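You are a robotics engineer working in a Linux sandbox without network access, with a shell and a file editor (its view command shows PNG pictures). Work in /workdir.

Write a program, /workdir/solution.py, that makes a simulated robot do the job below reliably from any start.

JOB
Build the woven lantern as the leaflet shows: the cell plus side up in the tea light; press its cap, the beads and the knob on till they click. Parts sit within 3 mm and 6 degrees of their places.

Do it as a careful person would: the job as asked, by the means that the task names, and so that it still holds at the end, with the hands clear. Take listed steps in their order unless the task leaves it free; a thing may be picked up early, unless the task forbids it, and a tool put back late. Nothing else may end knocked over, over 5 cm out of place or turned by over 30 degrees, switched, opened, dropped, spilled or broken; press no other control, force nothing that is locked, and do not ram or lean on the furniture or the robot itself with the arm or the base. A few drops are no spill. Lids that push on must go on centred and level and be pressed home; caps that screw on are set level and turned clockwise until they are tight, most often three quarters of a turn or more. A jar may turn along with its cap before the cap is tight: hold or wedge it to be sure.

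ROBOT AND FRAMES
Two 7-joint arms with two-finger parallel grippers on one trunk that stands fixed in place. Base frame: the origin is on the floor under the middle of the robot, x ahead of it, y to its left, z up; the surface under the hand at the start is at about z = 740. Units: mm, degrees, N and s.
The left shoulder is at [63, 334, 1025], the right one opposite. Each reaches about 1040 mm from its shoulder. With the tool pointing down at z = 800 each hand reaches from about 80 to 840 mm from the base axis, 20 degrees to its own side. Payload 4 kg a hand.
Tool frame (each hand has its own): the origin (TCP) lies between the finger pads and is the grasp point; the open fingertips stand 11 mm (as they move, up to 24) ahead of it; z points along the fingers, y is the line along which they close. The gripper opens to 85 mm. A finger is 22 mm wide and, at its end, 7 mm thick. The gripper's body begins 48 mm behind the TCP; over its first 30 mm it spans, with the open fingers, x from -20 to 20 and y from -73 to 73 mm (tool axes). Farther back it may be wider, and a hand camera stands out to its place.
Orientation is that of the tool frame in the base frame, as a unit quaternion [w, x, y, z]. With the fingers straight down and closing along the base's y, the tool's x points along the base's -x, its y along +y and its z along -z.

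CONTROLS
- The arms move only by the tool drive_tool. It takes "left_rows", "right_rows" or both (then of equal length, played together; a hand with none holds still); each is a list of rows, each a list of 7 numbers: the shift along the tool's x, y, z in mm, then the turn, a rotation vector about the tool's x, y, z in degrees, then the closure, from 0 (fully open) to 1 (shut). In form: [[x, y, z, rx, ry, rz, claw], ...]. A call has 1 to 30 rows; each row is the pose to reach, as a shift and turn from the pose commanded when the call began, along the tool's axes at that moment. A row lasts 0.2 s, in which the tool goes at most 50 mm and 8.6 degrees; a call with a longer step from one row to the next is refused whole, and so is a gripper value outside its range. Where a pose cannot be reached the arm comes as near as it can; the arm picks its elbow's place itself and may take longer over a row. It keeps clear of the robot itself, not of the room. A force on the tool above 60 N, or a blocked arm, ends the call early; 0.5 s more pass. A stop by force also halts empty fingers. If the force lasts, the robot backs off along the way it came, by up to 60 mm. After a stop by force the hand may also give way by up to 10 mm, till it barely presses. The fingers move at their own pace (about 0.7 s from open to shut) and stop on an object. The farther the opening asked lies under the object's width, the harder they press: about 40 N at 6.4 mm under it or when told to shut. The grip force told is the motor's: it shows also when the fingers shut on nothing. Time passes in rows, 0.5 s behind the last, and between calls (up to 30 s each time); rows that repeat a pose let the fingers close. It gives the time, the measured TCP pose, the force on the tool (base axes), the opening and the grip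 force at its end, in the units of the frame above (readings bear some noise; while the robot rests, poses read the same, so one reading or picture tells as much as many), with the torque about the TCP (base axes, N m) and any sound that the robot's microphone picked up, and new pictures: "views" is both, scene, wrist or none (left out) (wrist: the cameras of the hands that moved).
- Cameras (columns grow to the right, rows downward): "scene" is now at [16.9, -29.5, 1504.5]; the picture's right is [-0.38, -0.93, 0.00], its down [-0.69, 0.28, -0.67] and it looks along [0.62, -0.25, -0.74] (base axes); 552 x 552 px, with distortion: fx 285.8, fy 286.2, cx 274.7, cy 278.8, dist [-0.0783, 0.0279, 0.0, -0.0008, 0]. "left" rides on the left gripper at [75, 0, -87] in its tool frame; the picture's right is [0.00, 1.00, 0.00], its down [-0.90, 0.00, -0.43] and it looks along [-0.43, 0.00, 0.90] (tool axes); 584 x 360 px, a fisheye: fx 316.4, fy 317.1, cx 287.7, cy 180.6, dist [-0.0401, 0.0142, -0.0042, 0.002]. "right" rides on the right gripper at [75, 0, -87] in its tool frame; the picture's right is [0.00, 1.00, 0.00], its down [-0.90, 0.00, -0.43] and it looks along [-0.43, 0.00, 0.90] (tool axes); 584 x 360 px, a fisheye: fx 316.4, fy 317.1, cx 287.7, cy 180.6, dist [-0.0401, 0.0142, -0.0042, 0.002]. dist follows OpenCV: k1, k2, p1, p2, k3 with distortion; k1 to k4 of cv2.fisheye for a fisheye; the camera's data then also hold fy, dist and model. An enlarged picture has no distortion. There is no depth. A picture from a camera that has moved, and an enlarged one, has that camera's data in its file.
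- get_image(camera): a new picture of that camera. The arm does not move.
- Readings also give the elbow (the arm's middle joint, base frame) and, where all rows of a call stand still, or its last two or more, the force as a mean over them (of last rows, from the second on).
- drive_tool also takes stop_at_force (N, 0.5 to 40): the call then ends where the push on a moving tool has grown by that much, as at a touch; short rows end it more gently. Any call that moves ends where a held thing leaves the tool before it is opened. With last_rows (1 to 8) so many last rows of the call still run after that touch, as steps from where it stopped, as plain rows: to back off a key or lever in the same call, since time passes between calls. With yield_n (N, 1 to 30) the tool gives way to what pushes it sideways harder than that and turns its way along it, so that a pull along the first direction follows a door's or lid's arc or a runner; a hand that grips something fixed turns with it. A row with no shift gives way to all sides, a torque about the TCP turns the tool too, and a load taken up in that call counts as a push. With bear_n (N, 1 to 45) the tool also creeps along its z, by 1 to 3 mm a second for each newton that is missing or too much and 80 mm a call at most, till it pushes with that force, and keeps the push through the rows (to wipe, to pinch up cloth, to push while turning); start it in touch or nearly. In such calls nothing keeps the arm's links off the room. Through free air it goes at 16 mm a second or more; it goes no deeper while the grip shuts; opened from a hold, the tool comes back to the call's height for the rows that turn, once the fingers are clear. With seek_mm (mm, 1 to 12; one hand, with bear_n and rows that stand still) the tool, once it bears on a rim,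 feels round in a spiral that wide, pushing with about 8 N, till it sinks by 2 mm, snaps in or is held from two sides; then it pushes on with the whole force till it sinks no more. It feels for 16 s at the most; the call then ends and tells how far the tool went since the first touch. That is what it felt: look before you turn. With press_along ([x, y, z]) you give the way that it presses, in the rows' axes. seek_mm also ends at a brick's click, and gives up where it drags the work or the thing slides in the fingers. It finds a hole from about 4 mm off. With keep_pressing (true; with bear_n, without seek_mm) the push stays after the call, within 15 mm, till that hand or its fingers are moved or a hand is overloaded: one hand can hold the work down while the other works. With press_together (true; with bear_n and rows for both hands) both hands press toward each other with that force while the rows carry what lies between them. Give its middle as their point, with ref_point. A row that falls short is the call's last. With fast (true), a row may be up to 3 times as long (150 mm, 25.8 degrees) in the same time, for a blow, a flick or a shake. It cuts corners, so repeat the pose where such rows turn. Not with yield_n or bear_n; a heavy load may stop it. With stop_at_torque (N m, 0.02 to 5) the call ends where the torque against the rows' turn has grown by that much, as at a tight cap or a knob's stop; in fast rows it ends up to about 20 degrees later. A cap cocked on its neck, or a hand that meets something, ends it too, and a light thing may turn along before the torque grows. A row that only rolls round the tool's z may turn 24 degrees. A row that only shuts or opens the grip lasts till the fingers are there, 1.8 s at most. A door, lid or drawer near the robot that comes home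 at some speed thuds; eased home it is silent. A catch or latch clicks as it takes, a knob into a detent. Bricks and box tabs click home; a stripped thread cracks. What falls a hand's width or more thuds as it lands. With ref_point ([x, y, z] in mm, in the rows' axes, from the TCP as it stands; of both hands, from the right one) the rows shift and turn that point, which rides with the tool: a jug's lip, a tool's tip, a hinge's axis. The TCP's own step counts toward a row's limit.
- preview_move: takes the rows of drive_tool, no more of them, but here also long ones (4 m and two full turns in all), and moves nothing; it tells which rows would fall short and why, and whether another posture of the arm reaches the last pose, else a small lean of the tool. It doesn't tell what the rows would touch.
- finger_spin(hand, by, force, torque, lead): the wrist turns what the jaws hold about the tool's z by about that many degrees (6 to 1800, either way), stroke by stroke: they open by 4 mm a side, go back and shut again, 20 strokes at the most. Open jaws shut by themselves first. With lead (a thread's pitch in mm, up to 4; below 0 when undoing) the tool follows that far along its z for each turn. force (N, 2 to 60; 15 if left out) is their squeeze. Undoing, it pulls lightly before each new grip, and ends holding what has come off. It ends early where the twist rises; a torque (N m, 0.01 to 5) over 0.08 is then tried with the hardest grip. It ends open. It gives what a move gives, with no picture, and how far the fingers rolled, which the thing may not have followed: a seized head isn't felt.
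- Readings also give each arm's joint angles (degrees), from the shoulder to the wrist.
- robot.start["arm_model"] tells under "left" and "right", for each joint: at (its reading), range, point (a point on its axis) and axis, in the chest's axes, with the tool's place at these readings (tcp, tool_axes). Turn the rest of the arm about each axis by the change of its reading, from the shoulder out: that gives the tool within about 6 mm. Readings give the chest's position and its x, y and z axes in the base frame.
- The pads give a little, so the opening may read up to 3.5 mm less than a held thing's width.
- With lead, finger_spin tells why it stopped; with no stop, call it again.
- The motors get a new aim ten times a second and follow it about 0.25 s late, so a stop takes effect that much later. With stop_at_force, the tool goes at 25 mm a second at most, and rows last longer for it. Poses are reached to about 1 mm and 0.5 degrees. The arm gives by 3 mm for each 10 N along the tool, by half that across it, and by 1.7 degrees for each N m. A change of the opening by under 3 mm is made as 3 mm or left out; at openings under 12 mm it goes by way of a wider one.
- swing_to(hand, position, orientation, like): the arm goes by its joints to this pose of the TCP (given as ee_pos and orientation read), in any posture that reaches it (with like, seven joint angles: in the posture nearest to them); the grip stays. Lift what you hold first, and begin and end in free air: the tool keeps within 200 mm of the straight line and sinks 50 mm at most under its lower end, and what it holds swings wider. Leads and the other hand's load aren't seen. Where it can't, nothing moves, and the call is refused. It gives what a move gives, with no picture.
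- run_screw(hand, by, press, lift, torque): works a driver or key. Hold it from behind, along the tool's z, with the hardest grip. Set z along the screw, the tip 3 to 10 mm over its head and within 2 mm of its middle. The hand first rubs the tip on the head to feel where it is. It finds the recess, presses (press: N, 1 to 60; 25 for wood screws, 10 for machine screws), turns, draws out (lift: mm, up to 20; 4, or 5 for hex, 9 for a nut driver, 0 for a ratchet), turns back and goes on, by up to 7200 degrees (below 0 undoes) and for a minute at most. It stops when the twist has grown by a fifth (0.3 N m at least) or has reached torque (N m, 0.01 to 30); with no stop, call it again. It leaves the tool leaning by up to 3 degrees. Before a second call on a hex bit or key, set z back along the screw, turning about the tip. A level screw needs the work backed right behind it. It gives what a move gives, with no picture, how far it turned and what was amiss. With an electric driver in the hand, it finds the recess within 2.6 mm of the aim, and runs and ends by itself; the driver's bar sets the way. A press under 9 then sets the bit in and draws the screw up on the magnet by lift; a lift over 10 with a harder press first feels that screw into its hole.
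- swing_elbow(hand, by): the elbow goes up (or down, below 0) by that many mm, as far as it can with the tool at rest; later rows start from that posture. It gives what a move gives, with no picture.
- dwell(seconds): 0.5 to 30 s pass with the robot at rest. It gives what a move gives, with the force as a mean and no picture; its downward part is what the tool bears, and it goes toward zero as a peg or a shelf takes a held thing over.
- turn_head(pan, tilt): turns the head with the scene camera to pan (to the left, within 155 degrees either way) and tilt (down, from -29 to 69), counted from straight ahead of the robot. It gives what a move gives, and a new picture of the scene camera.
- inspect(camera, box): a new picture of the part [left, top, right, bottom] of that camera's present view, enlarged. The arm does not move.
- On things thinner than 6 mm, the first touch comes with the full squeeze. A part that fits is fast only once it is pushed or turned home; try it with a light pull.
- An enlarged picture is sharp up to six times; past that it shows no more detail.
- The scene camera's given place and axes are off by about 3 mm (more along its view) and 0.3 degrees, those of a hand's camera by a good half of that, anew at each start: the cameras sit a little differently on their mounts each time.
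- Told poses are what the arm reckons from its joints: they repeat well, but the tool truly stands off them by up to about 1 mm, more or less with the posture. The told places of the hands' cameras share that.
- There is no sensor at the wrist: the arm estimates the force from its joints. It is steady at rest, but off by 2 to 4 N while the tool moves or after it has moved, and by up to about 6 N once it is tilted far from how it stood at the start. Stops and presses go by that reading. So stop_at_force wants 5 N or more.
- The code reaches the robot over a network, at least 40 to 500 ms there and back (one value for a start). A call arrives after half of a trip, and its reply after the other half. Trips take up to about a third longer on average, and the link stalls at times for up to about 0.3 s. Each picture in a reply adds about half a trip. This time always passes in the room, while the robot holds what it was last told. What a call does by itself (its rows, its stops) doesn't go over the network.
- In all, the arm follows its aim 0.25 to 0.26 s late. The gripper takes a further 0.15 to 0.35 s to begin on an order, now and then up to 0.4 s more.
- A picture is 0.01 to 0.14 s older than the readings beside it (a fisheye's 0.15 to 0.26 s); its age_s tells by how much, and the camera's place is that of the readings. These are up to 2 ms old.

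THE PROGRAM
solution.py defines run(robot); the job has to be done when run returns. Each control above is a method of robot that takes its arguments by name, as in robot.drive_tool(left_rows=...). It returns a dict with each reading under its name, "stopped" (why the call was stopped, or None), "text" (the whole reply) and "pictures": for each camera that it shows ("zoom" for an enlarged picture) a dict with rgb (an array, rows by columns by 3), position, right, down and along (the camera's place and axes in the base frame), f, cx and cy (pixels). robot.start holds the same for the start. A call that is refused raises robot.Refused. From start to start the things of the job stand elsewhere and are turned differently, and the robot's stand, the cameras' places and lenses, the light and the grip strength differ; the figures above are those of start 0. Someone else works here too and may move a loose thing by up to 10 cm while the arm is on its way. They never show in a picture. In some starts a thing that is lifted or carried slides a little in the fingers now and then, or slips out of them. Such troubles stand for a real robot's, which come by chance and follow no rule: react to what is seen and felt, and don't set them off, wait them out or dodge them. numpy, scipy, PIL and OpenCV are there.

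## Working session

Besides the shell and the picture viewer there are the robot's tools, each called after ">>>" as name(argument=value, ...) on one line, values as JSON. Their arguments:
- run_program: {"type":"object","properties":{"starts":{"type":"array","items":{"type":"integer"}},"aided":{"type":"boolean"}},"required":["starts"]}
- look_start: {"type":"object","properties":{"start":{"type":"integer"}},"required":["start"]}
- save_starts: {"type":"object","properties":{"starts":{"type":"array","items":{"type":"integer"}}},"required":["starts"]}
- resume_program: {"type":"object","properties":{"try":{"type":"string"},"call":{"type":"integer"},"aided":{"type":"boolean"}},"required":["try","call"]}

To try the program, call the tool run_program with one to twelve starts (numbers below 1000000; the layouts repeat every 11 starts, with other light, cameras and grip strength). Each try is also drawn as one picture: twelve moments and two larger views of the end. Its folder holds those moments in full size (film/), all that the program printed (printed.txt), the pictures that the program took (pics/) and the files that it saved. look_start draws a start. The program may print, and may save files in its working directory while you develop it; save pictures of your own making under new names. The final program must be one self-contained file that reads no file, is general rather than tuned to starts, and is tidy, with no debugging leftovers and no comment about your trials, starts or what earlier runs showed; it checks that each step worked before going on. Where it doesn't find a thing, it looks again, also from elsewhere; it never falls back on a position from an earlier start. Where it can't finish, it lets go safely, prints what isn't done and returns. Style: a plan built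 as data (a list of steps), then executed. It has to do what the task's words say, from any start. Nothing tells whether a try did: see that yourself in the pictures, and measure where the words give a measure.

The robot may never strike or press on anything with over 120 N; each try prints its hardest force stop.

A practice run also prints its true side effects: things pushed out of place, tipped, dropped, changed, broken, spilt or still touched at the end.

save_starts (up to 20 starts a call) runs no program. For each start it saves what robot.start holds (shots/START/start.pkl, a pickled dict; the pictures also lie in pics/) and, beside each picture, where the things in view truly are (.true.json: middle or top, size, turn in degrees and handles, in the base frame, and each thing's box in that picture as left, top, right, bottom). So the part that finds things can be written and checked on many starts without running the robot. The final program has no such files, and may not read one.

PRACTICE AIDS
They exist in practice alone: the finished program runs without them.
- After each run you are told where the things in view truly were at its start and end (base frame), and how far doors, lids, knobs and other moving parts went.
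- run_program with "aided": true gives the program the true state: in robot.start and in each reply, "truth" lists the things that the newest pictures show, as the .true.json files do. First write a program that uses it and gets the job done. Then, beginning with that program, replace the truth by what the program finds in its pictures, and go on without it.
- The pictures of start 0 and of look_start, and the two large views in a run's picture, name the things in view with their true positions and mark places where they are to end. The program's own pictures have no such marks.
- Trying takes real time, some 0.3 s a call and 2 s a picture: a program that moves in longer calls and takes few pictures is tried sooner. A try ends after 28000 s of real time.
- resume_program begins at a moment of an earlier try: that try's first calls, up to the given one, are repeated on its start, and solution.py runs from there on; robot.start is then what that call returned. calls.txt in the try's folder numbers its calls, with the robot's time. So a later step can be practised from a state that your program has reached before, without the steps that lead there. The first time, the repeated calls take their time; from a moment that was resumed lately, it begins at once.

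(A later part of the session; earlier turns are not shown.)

>>> run_program(starts=[207,208,209,210,211,212])

```text
start 207: the program ran to its end; ended at 1129 s after 652 calls; force stops 0; side effects: none; picture: runs/058_start207/film.png
truly, at the start (base frame, mm): tea light body middle [445.0, -526.0, 747.0], turned 82.0 degrees; coin cell middle [520.0, -227.0, 756.0], turned -90.0 degrees; paper shade middle [765.0, -318.0, 775.0], turned 152.0 degrees; grooved post middle [718.0, -140.0, 812.0], turned -90.0 degrees; grooved post middle [772.0, -140.0, 812.0], turned -90.0 degrees; grooved post middle [718.0, -194.0, 812.0], turned -90.0 degrees; grooved post middle [772.0, -194.0, 812.0], turned -90.0 degrees; red woven panel middle [617.0, -627.0, 795.0], turned -90.0 degrees; blue woven panel middle [663.0, -627.0, 795.0], turned -90.0 degrees; red woven panel middle [755.0, -627.0, 795.0], turned -90.0 degrees; blue woven panel middle [709.0, -627.0, 795.0], turned -90.0 degrees; top frame middle [759.0, -455.0, 744.0], turned -169.0 degrees; red card arch middle [525.0, -627.0, 774.0], turned -90.0 degrees; blue card arch middle [571.0, -627.0, 778.0], turned -90.0 degrees; flame cap middle [546.0, -172.0, 755.0], turned 160.0 degrees; gold bead middle [512.0, -451.0, 749.0], turned 72.0 degrees
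truly, at the end (base frame, mm): tea light body middle [626.0, -417.0, 773.0], turned 76.0 degrees; coin cell middle [626.0, -416.0, 778.0], turned -74.0 degrees; paper shade middle [626.0, -417.0, 801.0], turned -177.0 degrees; grooved post middle [580.0, -463.0, 820.0], turned -90.0 degrees; grooved post middle [580.0, -371.0, 820.0], turned -180.0 degrees; grooved post middle [672.0, -463.0, 820.0], turned -90.0 degrees; grooved post middle [672.0, -371.0, 820.0], turned -90.0 degrees; red woven panel middle [672.0, -417.0, 816.0], turned -90.0 degrees; blue woven panel middle [626.0, -463.0, 816.0], turned 0.0 degrees; red woven panel middle [580.0, -417.0, 816.0], turned -90.0 degrees; blue woven panel middle [626.0, -371.0, 816.0], turned 0.0 degrees; top frame middle [626.0, -417.0, 872.0], turned -180.0 degrees; red card arch middle [626.0, -417.0, 898.0], turned 0.0 degrees; blue card arch middle [626.0, -417.0, 903.0], turned -90.0 degrees; flame cap middle [626.0, -417.0, 790.0], turned 161.0 degrees; gold bead middle [580.0, -463.0, 885.0], turned -157.0 degrees
tea light: the tea light has slipped out of the fingers
near left post: the post has slipped out of the fingers
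The lantern is built.

start 208: the program ran to its end; ended at 894 s after 536 calls; force stops 0; side effects: none; picture: runs/058_start208/film.png
truly, at the start (base frame, mm): tea light body middle [401.0, -251.0, 747.0], turned 68.0 degrees; coin cell middle [520.0, -227.0, 756.0], turned -90.0 degrees; paper shade middle [765.0, -317.0, 775.0], turned 21.0 degrees; grooved post middle [718.0, -140.0, 812.0], turned -90.0 degrees; grooved post middle [772.0, -140.0, 812.0], turned -90.0 degrees; grooved post middle [718.0, -194.0, 812.0], turned -90.0 degrees; grooved post middle [772.0, -194.0, 812.0], turned -90.0 degrees; red woven panel middle [617.0, -627.0, 795.0], turned -90.0 degrees; blue woven panel middle [663.0, -627.0, 795.0], turned -90.0 degrees; red woven panel middle [755.0, -627.0, 795.0], turned -90.0 degrees; blue woven panel middle [709.0, -627.0, 795.0], turned -90.0 degrees; top frame middle [768.0, -448.0, 744.0], turned -91.0 degrees; red card arch middle [525.0, -627.0, 774.0], turned -90.0 degrees; blue card arch middle [571.0, -627.0, 778.0], turned -90.0 degrees; flame cap middle [514.0, -283.0, 755.0], turned -108.0 degrees; gold bead middle [593.0, -218.0, 749.0], turned 159.0 degrees
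truly, at the end (base frame, mm): tea light body middle [626.0, -416.0, 773.0], turned 71.0 degrees; coin cell middle [626.0, -416.0, 778.0], turned -15.0 degrees; paper shade middle [626.0, -417.0, 801.0], turned 51.0 degrees; grooved post middle [579.0, -463.0, 820.0], turned -90.0 degrees; grooved post middle [579.0, -371.0, 820.0], turned -179.0 degrees; grooved post middle [672.0, -463.0, 820.0], turned -90.0 degrees; grooved post middle [671.0, -371.0, 820.0], turned -90.0 degrees; red woven panel middle [671.0, -416.0, 816.0], turned -90.0 degrees; blue woven panel middle [626.0, -463.0, 816.0], turned 0.0 degrees; red woven panel middle [579.0, -417.0, 816.0], turned 90.0 degrees; blue woven panel middle [626.0, -371.0, 816.0], turned 0.0 degrees; top frame middle [626.0, -416.0, 872.0], turned -90.0 degrees; red card arch middle [626.0, -417.0, 898.0], turned 0.0 degrees; blue card arch middle [626.0, -416.0, 903.0], turned -90.0 degrees; flame cap middle [626.0, -416.0, 790.0], turned -138.0 degrees; gold bead middle [579.0, -371.0, 885.0], turned 158.0 degrees
The lantern is built.

start 209: the program ran to its end; ended at 876 s after 571 calls; force stops 0; side effects: none; picture: runs/058_start209/film.png
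truly, at the start (base frame, mm): tea light body middle [575.0, -280.0, 747.0], turned -9.0 degrees; coin cell middle [520.0, -227.0, 756.0], turned -90.0 degrees; paper shade middle [625.0, -165.0, 775.0], turned -63.0 degrees; grooved post middle [718.0, -141.0, 812.0], turned -90.0 degrees; grooved post middle [772.0, -141.0, 812.0], turned -90.0 degrees; grooved post middle [718.0, -195.0, 812.0], turned -90.0 degrees; grooved post middle [772.0, -195.0, 812.0], turned -90.0 degrees; red woven panel middle [616.0, -627.0, 795.0], turned -90.0 degrees; blue woven panel middle [662.0, -628.0, 795.0], turned -90.0 degrees; red woven panel middle [754.0, -627.0, 795.0], turned -90.0 degrees; blue woven panel middle [708.0, -627.0, 795.0], turned -90.0 degrees; top frame middle [764.0, -377.0, 744.0], turned 2.0 degrees; red card arch middle [525.0, -627.0, 774.0], turned -90.0 degrees; blue card arch middle [571.0, -627.0, 778.0], turned -90.0 degrees; flame cap middle [669.0, -259.0, 755.0], turned -49.0 degrees; gold bead middle [463.0, -469.0, 749.0], turned -97.0 degrees
truly, at the end (base frame, mm): tea light body middle [625.0, -417.0, 773.0], turned -12.0 degrees; coin cell middle [626.0, -417.0, 778.0], turned -90.0 degrees; paper shade middle [626.0, -417.0, 801.0], turned 11.0 degrees; grooved post middle [580.0, -463.0, 820.0], turned -90.0 degrees; grooved post middle [579.0, -371.0, 820.0], turned 90.0 degrees; grooved post middle [672.0, -464.0, 820.0], turned -90.0 degrees; grooved post middle [672.0, -371.0, 820.0], turned -90.0 degrees; red woven panel middle [672.0, -418.0, 816.0], turned -90.0 degrees; blue woven panel middle [626.0, -464.0, 816.0], turned 0.0 degrees; red woven panel middle [579.0, -417.0, 816.0], turned 90.0 degrees; blue woven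 panel middle [626.0, -372.0, 816.0], turned 0.0 degrees; top frame middle [626.0, -417.0, 872.0], turned 0.0 degrees; red card arch middle [626.0, -417.0, 898.0], turned 0.0 degrees; blue card arch middle [626.0, -417.0, 903.0], turned -90.0 degrees; flame cap middle [625.0, -417.0, 790.0], turned -49.0 degrees; gold bead middle [579.0, -371.0, 885.0], turned -68.0 degrees
The lantern is built.

start 210: the program ran to its end; ended at 887 s after 569 calls; force stops 0; side effects: none; picture: runs/058_start210/film.png
truly, at the start (base frame, mm): tea light body middle [383.0, -488.0, 747.0], turned 124.0 degrees; coin cell middle [520.0, -277.0, 756.0], turned -90.0 degrees; paper shade middle [638.0, -217.0, 775.0], turned 109.0 degrees; grooved post middle [718.0, -191.0, 812.0], turned -90.0 degrees; grooved post middle [772.0, -191.0, 812.0], turned -90.0 degrees; grooved post middle [718.0, -245.0, 812.0], turned -90.0 degrees; grooved post middle [772.0, -245.0, 812.0], turned -90.0 degrees; red woven panel middle [616.0, -677.0, 795.0], turned -90.0 degrees; blue woven panel middle [662.0, -678.0, 795.0], turned -90.0 degrees; red woven panel middle [754.0, -677.0, 795.0], turned -90.0 degrees; blue woven panel middle [708.0, -677.0, 795.0], turned -90.0 degrees; top frame middle [772.0, -465.0, 744.0], turned -87.0 degrees; red card arch middle [525.0, -677.0, 774.0], turned -90.0 degrees; blue card arch middle [571.0, -677.0, 778.0], turned -90.0 degrees; flame cap middle [457.0, -297.0, 755.0], turned 105.0 degrees; gold bead middle [603.0, -326.0, 749.0], turned -35.0 degrees
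truly, at the end (base frame, mm): tea light body middle [626.0, -466.0, 773.0], turned 135.0 degrees; coin cell middle [627.0, -467.0, 778.0], turned -90.0 degrees; paper shade middle [625.0, -467.0, 801.0], turned 154.0 degrees; grooved post middle [580.0, -513.0, 820.0], turned -90.0 degrees; grooved post middle [580.0, -421.0, 820.0], turned -90.0 degrees; grooved post middle [672.0, -513.0, 820.0], turned -90.0 degrees; grooved post middle [672.0, -421.0, 820.0], turned -90.0 degrees; red woven panel middle [672.0, -468.0, 816.0], turned -90.0 degrees; blue woven panel middle [626.0, -513.0, 816.0], turned 0.0 degrees; red woven panel middle [580.0, -467.0, 816.0], turned 90.0 degrees; blue woven panel middle [626.0, -421.0, 816.0], turned 0.0 degrees; top frame middle [626.0, -467.0, 872.0], turned -90.0 degrees; red card arch middle [626.0, -467.0, 898.0], turned 0.0 degrees; blue card arch middle [626.0, -466.0, 903.0], turned -90.0 degrees; flame cap middle [626.0, -466.0, 790.0], turned 102.0 degrees; gold bead middle [672.0, -513.0, 885.0], turned -34.0 degrees
The lantern is built.

start 211: the program ran to its end; ended at 923 s after 550 calls; force stops 0; side effects: none; picture: runs/058_start211/film.png
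truly, at the start (base frame, mm): tea light body middle [484.0, -157.0, 747.0], turned 40.0 degrees; coin cell middle [520.0, -227.0, 756.0], turned -90.0 degrees; paper shade middle [426.0, -375.0, 775.0], turned 24.0 degrees; grooved post middle [718.0, -141.0, 812.0], turned -90.0 degrees; grooved post middle [772.0, -141.0, 812.0], turned -90.0 degrees; grooved post middle [718.0, -195.0, 812.0], turned -90.0 degrees; grooved post middle [772.0, -195.0, 812.0], turned -90.0 degrees; red woven panel middle [616.0, -627.0, 795.0], turned -90.0 degrees; blue woven panel middle [662.0, -628.0, 795.0], turned -90.0 degrees; red woven panel middle [754.0, -627.0, 795.0], turned -90.0 degrees; blue woven panel middle [708.0, -627.0, 795.0], turned -90.0 degrees; top frame middle [777.0, -398.0, 744.0], turned -87.0 degrees; red card arch middle [525.0, -627.0, 774.0], turned -90.0 degrees; blue card arch middle [571.0, -627.0, 778.0], turned -90.0 degrees; flame cap middle [642.0, -211.0, 755.0], turned 73.0 degrees; gold bead middle [466.0, -277.0, 749.0], turned -25.0 degrees
truly, at the end (base frame, mm): tea light body middle [625.0, -417.0, 773.0], turned 44.0 degrees; coin cell middle [626.0, -417.0, 778.0], turned -90.0 degrees; paper shade middle [625.0, -417.0, 801.0], turned 39.0 degrees; grooved post middle [579.0, -463.0, 820.0], turned -90.0 degrees; grooved post middle [579.0, -371.0, 820.0], turned -180.0 degrees; grooved post middle [671.0, -463.0, 820.0], turned -90.0 degrees; grooved post middle [671.0, -371.0, 820.0], turned -90.0 degrees; red woven panel middle [671.0, -417.0, 816.0], turned -90.0 degrees; blue woven panel middle [626.0, -463.0, 816.0], turned 0.0 degrees; red woven panel middle [579.0, -417.0, 816.0], turned -90.0 degrees; blue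 woven panel middle [625.0, -371.0, 816.0], turned 0.0 degrees; top frame middle [625.0, -417.0, 872.0], turned -90.0 degrees; red card arch middle [625.0, -417.0, 898.0], turned 0.0 degrees; blue card arch middle [625.0, -417.0, 903.0], turned -90.0 degrees; flame cap middle [625.0, -417.0, 790.0], turned 102.0 degrees; gold bead middle [579.0, -463.0, 885.0], turned -24.0 degrees
The lantern is built.

start 212: the program ran to its end; ended at 959 s after 580 calls; force stops 0; side effects: none; picture: runs/058_start212/film.png
truly, at the start (base frame, mm): tea light body middle [572.0, -309.0, 747.0], turned -95.0 degrees; coin cell middle [520.0, -227.0, 756.0], turned -90.0 degrees; paper shade middle [640.0, -211.0, 775.0], turned -71.0 degrees; grooved post middle [718.0, -141.0, 812.0], turned -90.0 degrees; grooved post middle [772.0, -141.0, 812.0], turned -90.0 degrees; grooved post middle [718.0, -195.0, 812.0], turned -90.0 degrees; grooved post middle [772.0, -195.0, 812.0], turned -90.0 degrees; red woven panel middle [616.0, -627.0, 795.0], turned -90.0 degrees; blue woven panel middle [662.0, -628.0, 795.0], turned -90.0 degrees; red woven panel middle [754.0, -627.0, 795.0], turned -90.0 degrees; blue woven panel middle [708.0, -627.0, 795.0], turned -90.0 degrees; top frame middle [755.0, -481.0, 744.0], turned 161.0 degrees; red card arch middle [525.0, -627.0, 774.0], turned -90.0 degrees; blue card arch middle [571.0, -627.0, 778.0], turned -90.0 degrees; flame cap middle [489.0, -166.0, 755.0], turned 83.0 degrees; gold bead middle [493.0, -373.0, 749.0], turned -122.0 degrees
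truly, at the end (base frame, mm): tea light body middle [626.0, -416.0, 773.0], turned -47.0 degrees; coin cell middle [626.0, -416.0, 778.0], turned -2.0 degrees; paper shade middle [626.0, -417.0, 801.0], turned -26.0 degrees; grooved post middle [580.0, -463.0, 820.0], turned -90.0 degrees; grooved post middle [580.0, -371.0, 820.0], turned -180.0 degrees; grooved post middle [672.0, -463.0, 820.0], turned -91.0 degrees; grooved post middle [672.0, -371.0, 820.0], turned -90.0 degrees; red woven panel middle [672.0, -416.0, 816.0], turned 90.0 degrees; blue woven panel middle [626.0, -462.0, 816.0], turned 0.0 degrees; red woven panel middle [580.0, -417.0, 816.0], turned 90.0 degrees; blue woven panel middle [626.0, -371.0, 816.0], turned 180.0 degrees; top frame middle [626.0, -417.0, 872.0], turned -180.0 degrees; red card arch middle [626.0, -417.0, 898.0], turned 0.0 degrees; blue card arch middle [626.0, -417.0, 903.0], turned -90.0 degrees; flame cap middle [626.0, -416.0, 790.0], turned 82.0 degrees; gold bead middle [580.0, -463.0, 885.0], turned -155.0 degrees
cell: the cell has slipped out of the fingers
The lantern is built.
```

```bash
cd /workdir && cat dev/mont.py && ls runs/058_start207 && ls runs/058_start207/pics | tail -6 && files=""; for s in 207 208 209 210 211 212; do files="$files $(ls runs/058_start$s/pics/*zoom*.png | tail -2 | tr '\n' ' ')"; done; python3 dev/mont.py /tmp/end58.png 4 0.5 0 $files; python3 -c "
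from PIL import Image; print(Image.open('/tmp/end58.png').size)"
```

```text
import sys
from PIL import Image, ImageDraw
# usage: mont.py out cols scale rot files...
out,cols,sc,rot=sys.argv[1],int(sys.argv[2]),float(sys.argv[3]),int(sys.argv[4])
fs=sys.argv[5:]
ims=[Image.open(f).convert('RGB').rotate(rot,expand=True) for f in fs]
ims=[i.resize((int(i.width*sc),int(i.height*sc)),Image.LANCZOS) for i in ims]
w=max(i.width for i in ims);h=max(i.height for i in ims)
W=Image.new('RGB',(w*cols,h*((len(ims)+cols-1)//cols)))
for k,i in enumerate(ims):
    ImageDraw.Draw(i).text((3,3),fs[k].split('/')[-1],fill=(0,255,0))
    W.paste(i,(w*(k%cols),h*(k//cols)))
W.save(out)
calls.txt
film
film.png
pics
printed.txt
solution.py
698_zoom.json
698_zoom.png
701_zoom.json
701_zoom.png
702_zoom.json
702_zoom.png
(1168, 876)
```

View /tmp/end58.png

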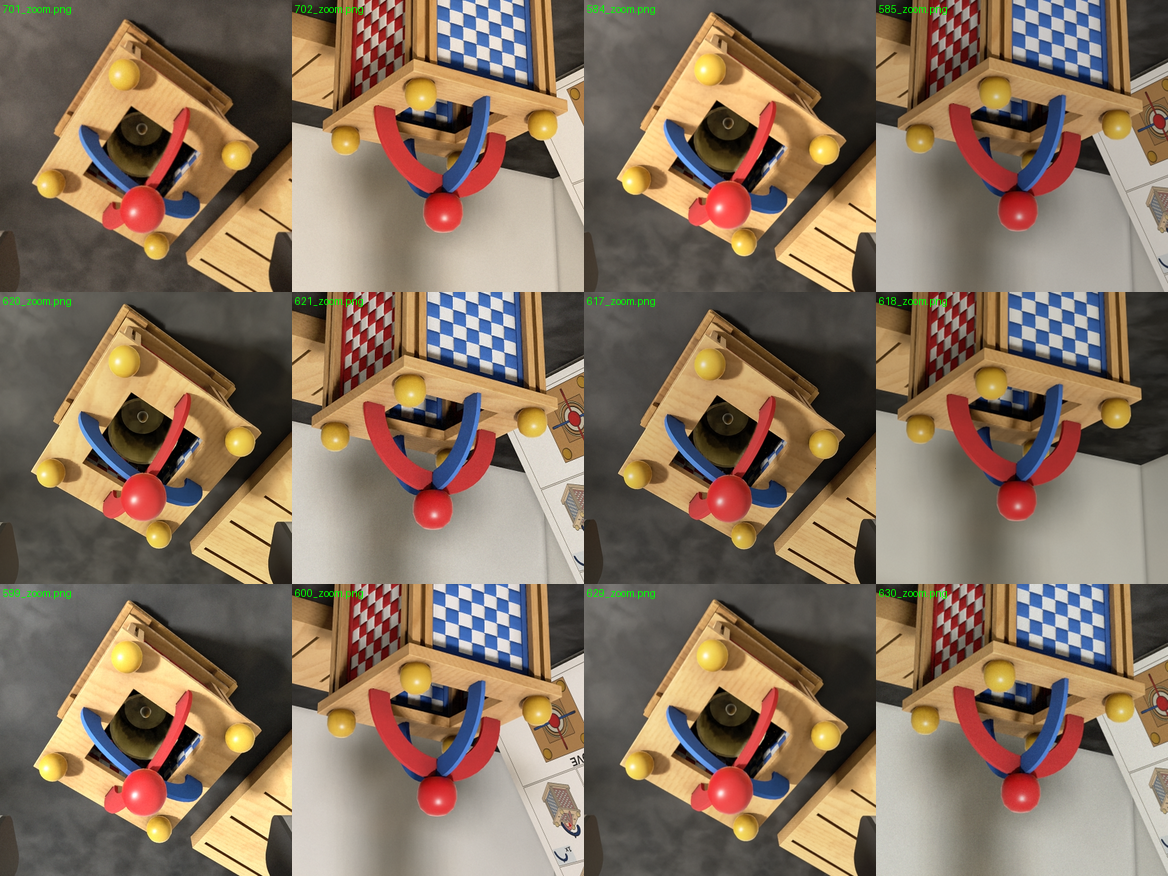

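```bash
cd /workdir; grep -c snap runs/058_start208/calls.txt; head -5 runs/058_start208/calls.txt
```

```text
0
1 2.6 s drive_tool
2 3.7 s drive_tool
3 10.4 s drive_tool
4 11.4 s drive_tool
5 11.6 s get_image
```

>>> run_program(starts=[213,214,215,216,217,218])

```text
start 213: the program ran to its end; ended at 1039 s after 538 calls; force stops 0; side effects: none; picture: runs/059_start213/film.png
truly, at the start (base frame, mm): tea light body middle [578.0, -257.0, 747.0], turned 85.0 degrees; coin cell middle [520.0, -227.0, 756.0], turned -90.0 degrees; paper shade middle [723.0, -254.0, 775.0], turned 70.0 degrees; grooved post middle [718.0, -140.0, 812.0], turned -90.0 degrees; grooved post middle [772.0, -140.0, 812.0], turned -90.0 degrees; grooved post middle [718.0, -194.0, 812.0], turned -90.0 degrees; grooved post middle [772.0, -194.0, 812.0], turned -90.0 degrees; red woven panel middle [617.0, -627.0, 795.0], turned -90.0 degrees; blue woven panel middle [663.0, -627.0, 795.0], turned -90.0 degrees; red woven panel middle [755.0, -627.0, 795.0], turned -90.0 degrees; blue woven panel middle [709.0, -627.0, 795.0], turned -90.0 degrees; top frame middle [771.0, -367.0, 744.0], turned -86.0 degrees; red card arch middle [525.0, -627.0, 774.0], turned -90.0 degrees; blue card arch middle [571.0, -627.0, 778.0], turned -90.0 degrees; flame cap middle [421.0, -413.0, 755.0], turned -121.0 degrees; gold bead middle [738.0, -96.0, 749.0], turned 79.0 degrees
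truly, at the end (base frame, mm): tea light body middle [625.0, -417.0, 773.0], turned 74.0 degrees; coin cell middle [626.0, -417.0, 778.0], turned -89.0 degrees; paper shade middle [626.0, -417.0, 801.0], turned -5.0 degrees; grooved post middle [580.0, -463.0, 820.0], turned -90.0 degrees; grooved post middle [580.0, -372.0, 820.0], turned -179.0 degrees; grooved post middle [672.0, -463.0, 820.0], turned 0.0 degrees; grooved post middle [672.0, -371.0, 820.0], turned -90.0 degrees; red woven panel middle [672.0, -417.0, 816.0], turned -90.0 degrees; blue woven panel middle [626.0, -463.0, 816.0], turned 0.0 degrees; red woven panel middle [580.0, -418.0, 816.0], turned -90.0 degrees; blue woven panel middle [626.0, -372.0, 816.0], turned -180.0 degrees; top frame middle [626.0, -417.0, 872.0], turned -90.0 degrees; red card arch middle [626.0, -418.0, 898.0], turned 0.0 degrees; blue card arch middle [626.0, -417.0, 903.0], turned -89.0 degrees; flame cap middle [625.0, -417.0, 790.0], turned -121.0 degrees; gold bead middle [672.0, -463.0, 885.0], turned -146.0 degrees
The lantern is built.

start 214: the program ran to its end; ended at 853 s after 531 calls; force stops 0; side effects: none; picture: runs/059_start214/film.png
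truly, at the start (base frame, mm): tea light body middle [702.0, -305.0, 747.0], turned 15.0 degrees; coin cell middle [520.0, -227.0, 756.0], turned -90.0 degrees; paper shade middle [343.0, -356.0, 775.0], turned 143.0 degrees; grooved post middle [718.0, -141.0, 812.0], turned -90.0 degrees; grooved post middle [772.0, -141.0, 812.0], turned -90.0 degrees; grooved post middle [718.0, -195.0, 812.0], turned -90.0 degrees; grooved post middle [772.0, -195.0, 812.0], turned -90.0 degrees; red woven panel middle [616.0, -627.0, 795.0], turned -90.0 degrees; blue woven panel middle [662.0, -628.0, 795.0], turned -90.0 degrees; red woven panel middle [754.0, -627.0, 795.0], turned -90.0 degrees; blue woven panel middle [708.0, -627.0, 795.0], turned -90.0 degrees; top frame middle [775.0, -404.0, 744.0], turned -87.0 degrees; red card arch middle [525.0, -627.0, 774.0], turned -90.0 degrees; blue card arch middle [571.0, -627.0, 778.0], turned -90.0 degrees; flame cap middle [493.0, -292.0, 755.0], turned 167.0 degrees; gold bead middle [486.0, -509.0, 749.0], turned -125.0 degrees
truly, at the end (base frame, mm): coin cell middle [626.0, -417.0, 778.0], turned -90.0 degrees; paper shade middle [626.0, -417.0, 801.0], turned 158.0 degrees; grooved post middle [580.0, -463.0, 820.0], turned -90.0 degrees; grooved post middle [580.0, -371.0, 820.0], turned -180.0 degrees; grooved post middle [672.0, -463.0, 820.0], turned -90.0 degrees; grooved post middle [672.0, -371.0, 820.0], turned 90.0 degrees; red woven panel middle [672.0, -417.0, 816.0], turned -90.0 degrees; blue woven panel middle [626.0, -463.0, 816.0], turned 0.0 degrees; red woven panel middle [579.0, -417.0, 816.0], turned -90.0 degrees; blue woven panel middle [626.0, -371.0, 816.0], turned -180.0 degrees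; top frame middle [626.0, -417.0, 872.0], turned -90.0 degrees; red card arch middle [626.0, -416.0, 898.0], turned 0.0 degrees; blue card arch middle [626.0, -416.0, 903.0], turned -90.0 degrees; flame cap middle [626.0, -417.0, 790.0], turned 152.0 degrees; gold bead middle [672.0, -371.0, 885.0], turned -125.0 degrees; gold bead middle [672.0, -463.0, 885.0], turned 36.0 degrees
The lantern is built.

start 215: the program ran to its end; ended at 914 s after 582 calls; force stops 0; side effects: none; picture: runs/059_start215/film.png
truly, at the start (base frame, mm): tea light body middle [445.0, -270.0, 747.0], turned 99.0 degrees; coin cell middle [520.0, -227.0, 756.0], turned -90.0 degrees; paper shade middle [641.0, -211.0, 775.0], turned -64.0 degrees; grooved post middle [718.0, -140.0, 812.0], turned -90.0 degrees; grooved post middle [772.0, -140.0, 812.0], turned -90.0 degrees; grooved post middle [718.0, -194.0, 812.0], turned -90.0 degrees; grooved post middle [772.0, -194.0, 812.0], turned -90.0 degrees; red woven panel middle [617.0, -627.0, 795.0], turned -90.0 degrees; blue woven panel middle [663.0, -627.0, 795.0], turned -90.0 degrees; red woven panel middle [755.0, -627.0, 795.0], turned -90.0 degrees; blue woven panel middle [709.0, -627.0, 795.0], turned -90.0 degrees; top frame middle [774.0, -411.0, 744.0], turned -84.0 degrees; red card arch middle [525.0, -627.0, 774.0], turned -90.0 degrees; blue card arch middle [571.0, -627.0, 778.0], turned -90.0 degrees; flame cap middle [669.0, -294.0, 755.0], turned -122.0 degrees; gold bead middle [487.0, -476.0, 749.0], turned -14.0 degrees
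truly, at the end (base frame, mm): tea light body middle [626.0, -418.0, 773.0], turned 102.0 degrees; coin cell middle [627.0, -418.0, 778.0], turned -90.0 degrees; paper shade middle [625.0, -417.0, 801.0], turned -19.0 degrees; grooved post middle [579.0, -463.0, 820.0], turned -90.0 degrees; grooved post middle [580.0, -371.0, 820.0], turned 180.0 degrees; grooved post middle [672.0, -463.0, 820.0], turned -90.0 degrees; grooved post middle [672.0, -371.0, 820.0], turned -90.0 degrees; red woven panel middle [672.0, -417.0, 816.0], turned -90.0 degrees; blue woven panel middle [626.0, -463.0, 816.0], turned 0.0 degrees; red woven panel middle [580.0, -417.0, 816.0], turned -90.0 degrees; blue woven panel middle [626.0, -372.0, 816.0], turned 0.0 degrees; top frame middle [626.0, -417.0, 872.0], turned -90.0 degrees; red card arch middle [627.0, -417.0, 898.0], turned 0.0 degrees; blue card arch middle [626.0, -416.0, 903.0], turned -90.0 degrees; flame cap middle [626.0, -418.0, 790.0], turned -107.0 degrees; gold bead middle [580.0, -371.0, 885.0], turned -5.0 degrees
The lantern is built.

start 216: the program ran to its end; ended at 856 s after 527 calls; force stops 0; side effects: none; picture: runs/059_start216/film.png
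truly, at the start (base frame, mm): tea light body middle [456.0, -594.0, 747.0], turned -113.0 degrees; coin cell middle [520.0, -227.0, 756.0], turned -90.0 degrees; paper shade middle [752.0, -267.0, 775.0], turned 74.0 degrees; grooved post middle [718.0, -140.0, 812.0], turned -90.0 degrees; grooved post middle [772.0, -140.0, 812.0], turned -90.0 degrees; grooved post middle [718.0, -194.0, 812.0], turned -90.0 degrees; grooved post middle [772.0, -194.0, 812.0], turned -90.0 degrees; red woven panel middle [617.0, -627.0, 795.0], turned -90.0 degrees; blue woven panel middle [663.0, -627.0, 795.0], turned -90.0 degrees; red woven panel middle [755.0, -627.0, 795.0], turned -90.0 degrees; blue woven panel middle [709.0, -627.0, 795.0], turned -90.0 degrees; top frame middle [761.0, -438.0, 744.0], turned -3.0 degrees; red card arch middle [525.0, -627.0, 774.0], turned -90.0 degrees; blue card arch middle [571.0, -627.0, 778.0], turned -90.0 degrees; flame cap middle [429.0, -255.0, 755.0], turned -45.0 degrees; gold bead middle [419.0, -168.0, 749.0], turned 33.0 degrees
truly, at the end (base frame, mm): tea light body middle [625.0, -416.0, 773.0], turned -112.0 degrees; coin cell middle [626.0, -416.0, 778.0], turned -149.0 degrees; paper shade middle [626.0, -417.0, 801.0], turned 149.0 degrees; grooved post middle [580.0, -463.0, 820.0], turned -90.0 degrees; grooved post middle [580.0, -371.0, 820.0], turned 180.0 degrees; grooved post middle [672.0, -463.0, 820.0], turned 0.0 degrees; grooved post middle [672.0, -371.0, 820.0], turned -90.0 degrees; red woven panel middle [672.0, -418.0, 816.0], turned -90.0 degrees; blue woven panel middle [626.0, -463.0, 816.0], turned 0.0 degrees; red woven panel middle [579.0, -416.0, 816.0], turned -90.0 degrees; blue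 woven panel middle [626.0, -370.0, 816.0], turned 180.0 degrees; top frame middle [626.0, -417.0, 872.0], turned 0.0 degrees; red card arch middle [626.0, -417.0, 898.0], turned 0.0 degrees; blue card arch middle [626.0, -416.0, 902.0], turned -90.0 degrees; flame cap middle [625.0, -416.0, 790.0], turned -30.0 degrees; gold bead middle [580.0, -463.0, 885.0], turned 49.0 degrees
The lantern is built.

start 217: the program ran to its end; ended at 885 s after 575 calls; force stops 0; side effects: none; picture: runs/059_start217/film.png
truly, at the start (base frame, mm): tea light body middle [721.0, -306.0, 747.0], turned -11.0 degrees; coin cell middle [520.0, -277.0, 756.0], turned -90.0 degrees; paper shade middle [604.0, -234.0, 775.0], turned -80.0 degrees; grooved post middle [718.0, -191.0, 812.0], turned -90.0 degrees; grooved post middle [772.0, -191.0, 812.0], turned -90.0 degrees; grooved post middle [718.0, -245.0, 812.0], turned -90.0 degrees; grooved post middle [772.0, -245.0, 812.0], turned -90.0 degrees; red woven panel middle [616.0, -677.0, 795.0], turned -90.0 degrees; blue woven panel middle [662.0, -678.0, 795.0], turned -90.0 degrees; red woven panel middle [754.0, -677.0, 795.0], turned -90.0 degrees; blue woven panel middle [708.0, -677.0, 795.0], turned -90.0 degrees; top frame middle [777.0, -449.0, 744.0], turned -92.0 degrees; red card arch middle [525.0, -677.0, 774.0], turned -90.0 degrees; blue card arch middle [571.0, -677.0, 778.0], turned -90.0 degrees; flame cap middle [513.0, -362.0, 755.0], turned -149.0 degrees; gold bead middle [408.0, -323.0, 749.0], turned -42.0 degrees
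truly, at the end (base frame, mm): tea light body middle [626.0, -467.0, 773.0], turned 45.0 degrees; coin cell middle [627.0, -467.0, 778.0], turned -75.0 degrees; paper shade middle [626.0, -467.0, 801.0], turned -80.0 degrees; grooved post middle [580.0, -513.0, 820.0], turned -90.0 degrees; grooved post middle [580.0, -421.0, 820.0], turned -90.0 degrees; grooved post middle [672.0, -513.0, 820.0], turned -90.0 degrees; grooved post middle [672.0, -421.0, 820.0], turned -90.0 degrees; red woven panel middle [672.0, -468.0, 816.0], turned -90.0 degrees; blue woven panel middle [626.0, -513.0, 816.0], turned 0.0 degrees; red woven panel middle [580.0, -467.0, 816.0], turned -90.0 degrees; blue woven panel middle [626.0, -421.0, 816.0], turned 0.0 degrees; top frame middle [626.0, -467.0, 872.0], turned -90.0 degrees; red card arch middle [626.0, -467.0, 898.0], turned 0.0 degrees; blue card arch middle [626.0, -467.0, 902.0], turned -90.0 degrees; flame cap middle [626.0, -467.0, 790.0], turned -134.0 degrees; gold bead middle [580.0, -421.0, 885.0], turned -42.0 degrees
The lantern is built.

start 218: the program ran to its end; ended at 1224 s after 659 calls; force stops 0; side effects: none; picture: runs/059_start218/film.png
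truly, at the start (base frame, mm): tea light body middle [445.0, -526.0, 747.0], turned 82.0 degrees; coin cell middle [520.0, -227.0, 756.0], turned -90.0 degrees; paper shade middle [765.0, -319.0, 775.0], turned 152.0 degrees; grooved post middle [718.0, -141.0, 812.0], turned -90.0 degrees; grooved post middle [772.0, -141.0, 812.0], turned -90.0 degrees; grooved post middle [718.0, -195.0, 812.0], turned -90.0 degrees; grooved post middle [772.0, -195.0, 812.0], turned -90.0 degrees; red woven panel middle [616.0, -627.0, 795.0], turned -90.0 degrees; blue woven panel middle [662.0, -628.0, 795.0], turned -90.0 degrees; red woven panel middle [754.0, -627.0, 795.0], turned -90.0 degrees; blue woven panel middle [708.0, -627.0, 795.0], turned -90.0 degrees; top frame middle [759.0, -455.0, 744.0], turned -169.0 degrees; red card arch middle [525.0, -627.0, 774.0], turned -90.0 degrees; blue card arch middle [571.0, -627.0, 778.0], turned -90.0 degrees; flame cap middle [546.0, -173.0, 755.0], turned 160.0 degrees; gold bead middle [511.0, -452.0, 749.0], turned 72.0 degrees
truly, at the end (base frame, mm): tea light body middle [626.0, -417.0, 773.0], turned 77.0 degrees; coin cell middle [627.0, -418.0, 778.0], turned -46.0 degrees; paper shade middle [626.0, -418.0, 801.0], turned -178.0 degrees; grooved post middle [580.0, -463.0, 820.0], turned -90.0 degrees; grooved post middle [580.0, -371.0, 820.0], turned 180.0 degrees; grooved post middle [672.0, -464.0, 820.0], turned 0.0 degrees; grooved post middle [672.0, -371.0, 820.0], turned -90.0 degrees; red woven panel middle [672.0, -417.0, 816.0], turned 90.0 degrees; blue woven panel middle [626.0, -464.0, 816.0], turned 0.0 degrees; red woven panel middle [580.0, -417.0, 816.0], turned 90.0 degrees; blue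 woven panel middle [626.0, -372.0, 816.0], turned -180.0 degrees; top frame middle [626.0, -417.0, 872.0], turned 180.0 degrees; red card arch middle [626.0, -417.0, 898.0], turned 0.0 degrees; blue card arch middle [626.0, -417.0, 903.0], turned -90.0 degrees; flame cap middle [626.0, -417.0, 790.0], turned 145.0 degrees; gold bead middle [672.0, -464.0, 885.0], turned -139.0 degrees
cell: the cell has slipped out of the fingers
far right post: the post has slipped out of the fingers
The lantern is built.
```

```bash
cd /workdir; files=""; for s in 213 214 215 216 217 218; do files="$files $(ls runs/059_start$s/pics/*zoom*.png | tail -2 | tr '\n' ' ')"; done; python3 dev/mont.py /tmp/end59.png 4 0.5 0 $files; cmp solution.py runs/059_start218/solution.py && echo same; ls runs/059_start218/film; ls runs/059_start218/pics/*zoom*.png | head -40 | xargs -n1 basename | tr '\n' ' '; echo; ls runs/058_start212/pics/*zoom*.png | head -40 | xargs -n1 basename | tr '\n' ' '
```

```text
same
00_0s.png
01_39s.png
02_85s.png
03_127s.png
04_204s.png
05_301s.png
06_373s.png
07_542s.png
08_749s.png
09_926s.png
10_1082s.png
11_1224s.png
035_zoom.png 040_zoom.png 044_zoom.png 048_zoom.png 052_zoom.png 063_zoom.png 064_zoom.png 071_zoom.png 072_zoom.png 076_zoom.png 113_zoom.png 116_zoom.png 121_zoom.png 125_zoom.png 128_zoom.png 132_zoom.png 136_zoom.png 145_zoom.png 146_zoom.png 157_zoom.png 158_zoom.png 163_zoom.png 173_zoom.png 174_zoom.png 188_zoom.png 189_zoom.png 193_zoom.png 200_zoom.png 201_zoom.png 209_zoom.png 210_zoom.png 213_zoom.png 215_zoom.png 249_zoom.png 252_zoom.png 255_zoom.png 271_zoom.png 272_zoom.png 280_zoom.png 281_zoom.png 
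034_zoom.png 038_zoom.png 042_zoom.png 046_zoom.png 050_zoom.png 061_zoom.png 062_zoom.png 069_zoom.png 070_zoom.png 074_zoom.png 083_zoom.png 084_zoom.png 117_zoom.png 120_zoom.png 124_zoom.png 128_zoom.png 131_zoom.png 135_zoom.png 146_zoom.png 147_zoom.png 152_zoom.png 161_zoom.png 162_zoom.png 176_zoom.png 177_zoom.png 180_zoom.png 189_zoom.png 190_zoom.png 198_zoom.png 199_zoom.png 202_zoom.png 204_zoom.png 212_zoom.png 213_zoom.png 223_zoom.png 224_zoom.png 227_zoom.png 229_zoom.png 237_zoom.png 238_zoom.png 
```

View /tmp/end59.png

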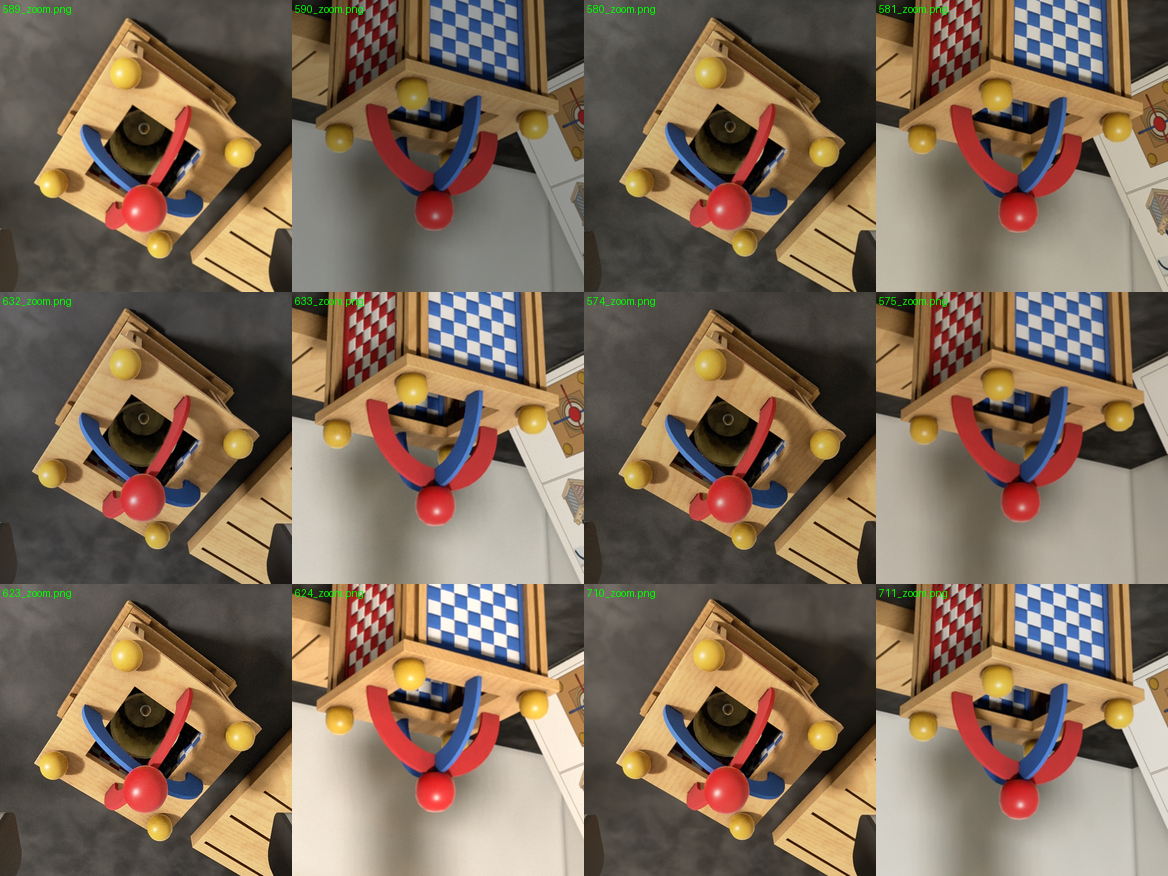

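```bash
cd /workdir && python3 dev/mont.py /tmp/cell.png 4 0.5 0 runs/058_start212/pics/{152,176,177,189}_zoom.png runs/059_start218/pics/{163,188,189,200}_zoom.png && cmp solution.py dev/good_v4.py && echo "solution.py is the tried file"; grep -n "open(\|pickle\|np.load\|imread\|import " solution.py
```

```text
solution.py is the tried file
9:from dataclasses import dataclass, replace
10:from functools import cached_property, lru_cache
11:from itertools import product
13:import cv2
14:import numpy as np
15:from scipy.ndimage import gaussian_filter, map_coordinates
16:from scipy.optimize import least_squares
17:from scipy.spatial import ConvexHull
18:from scipy.spatial.transform import Rotation
```

View /tmp/cell.png

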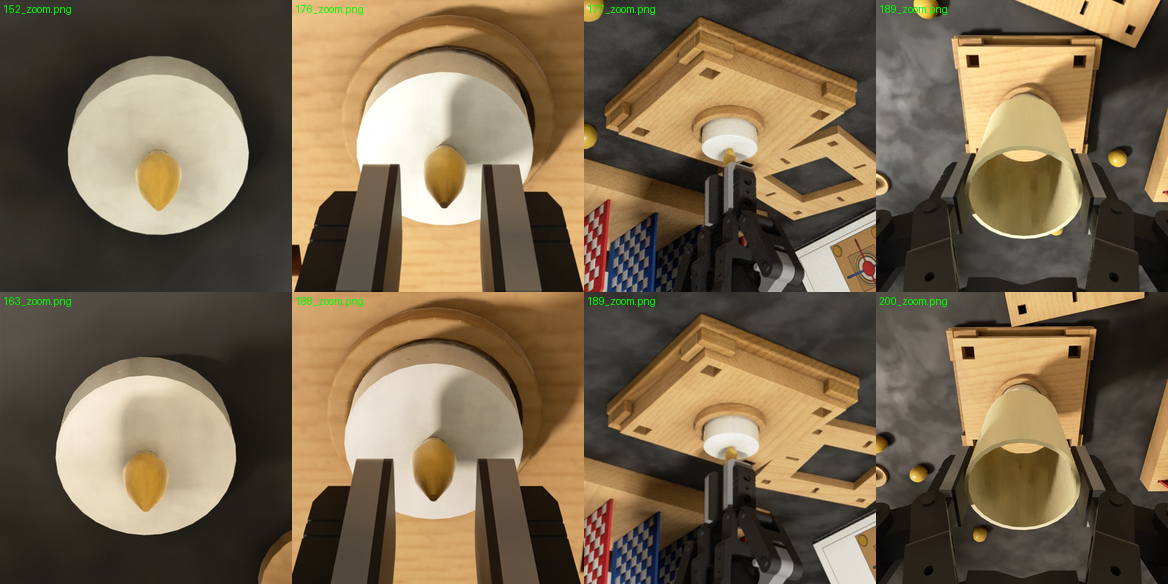

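View /workdir/runs/059_start218/film.png

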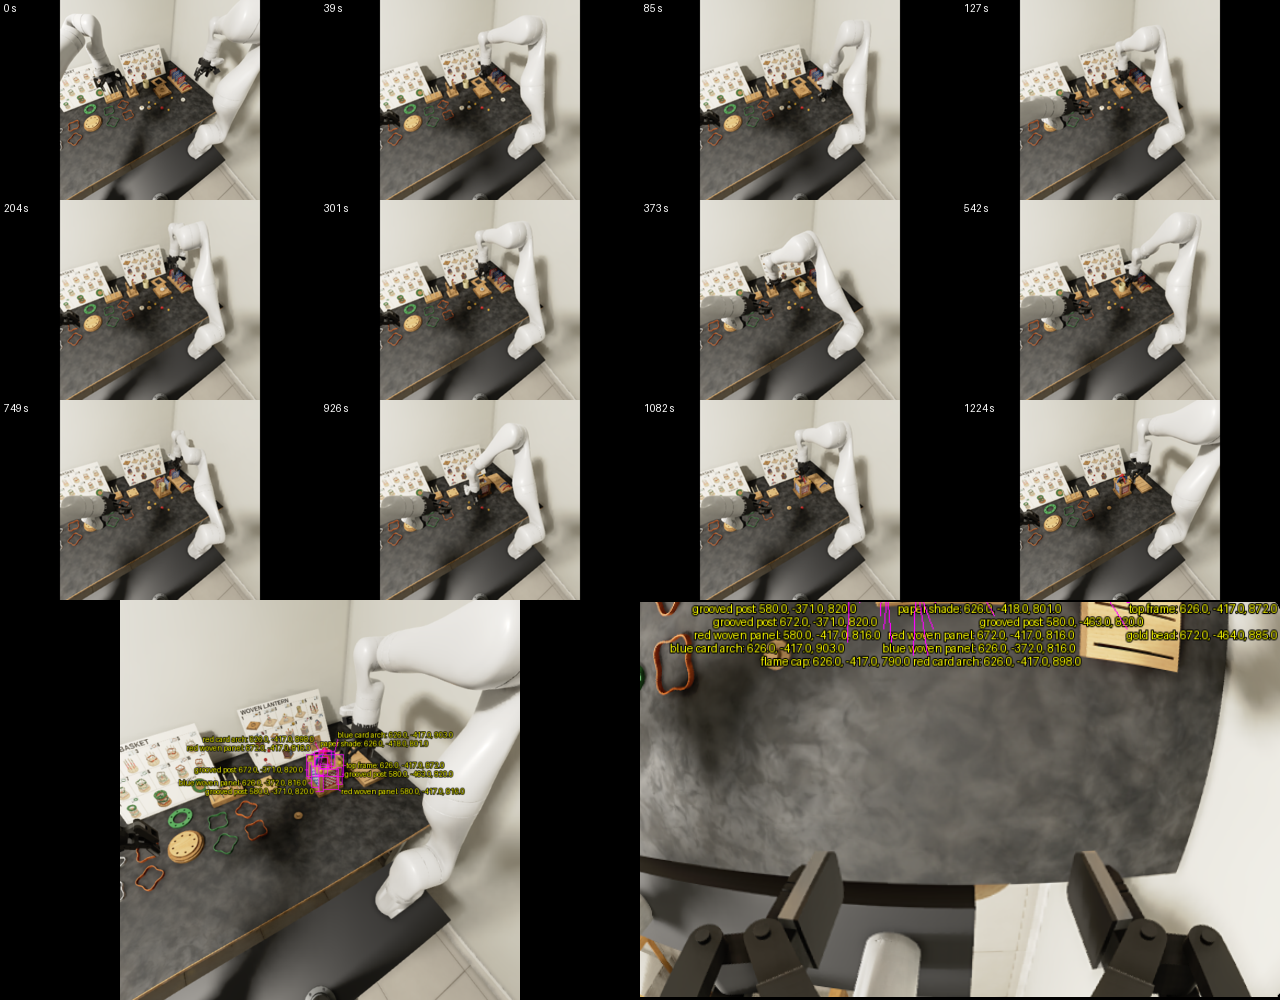

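```bash
cd /workdir && python3 dev/mont.py /tmp/cell2.png 4 0.5 0 runs/058_start212/pics/{083,128,135,146}_zoom.png runs/059_start218/pics/{125,136,145,157}_zoom.png
```

```text
(no output)
```

View /tmp/cell2.png

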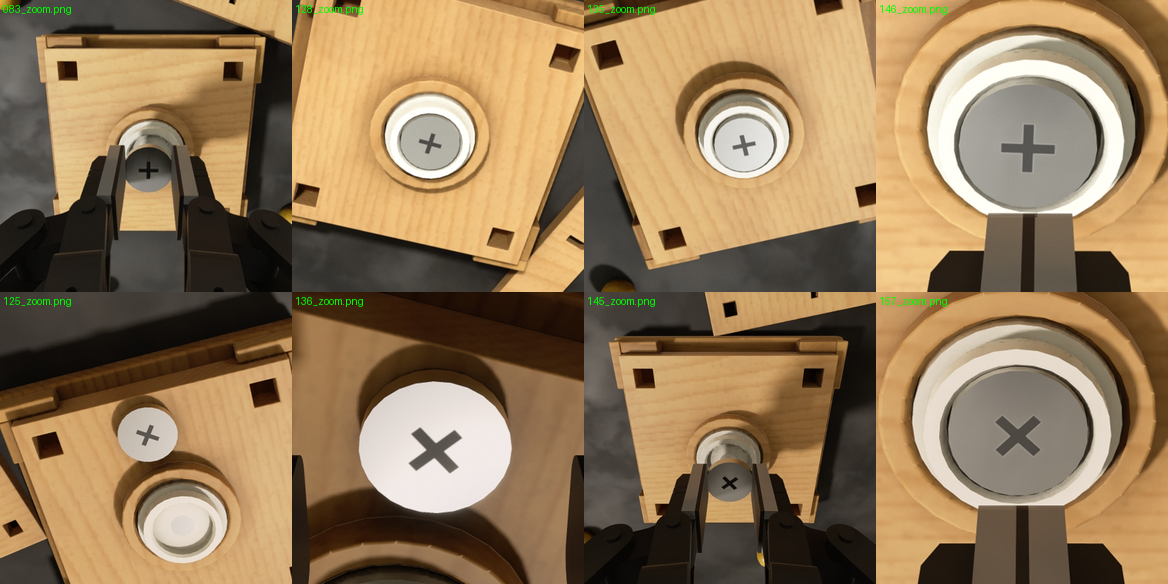

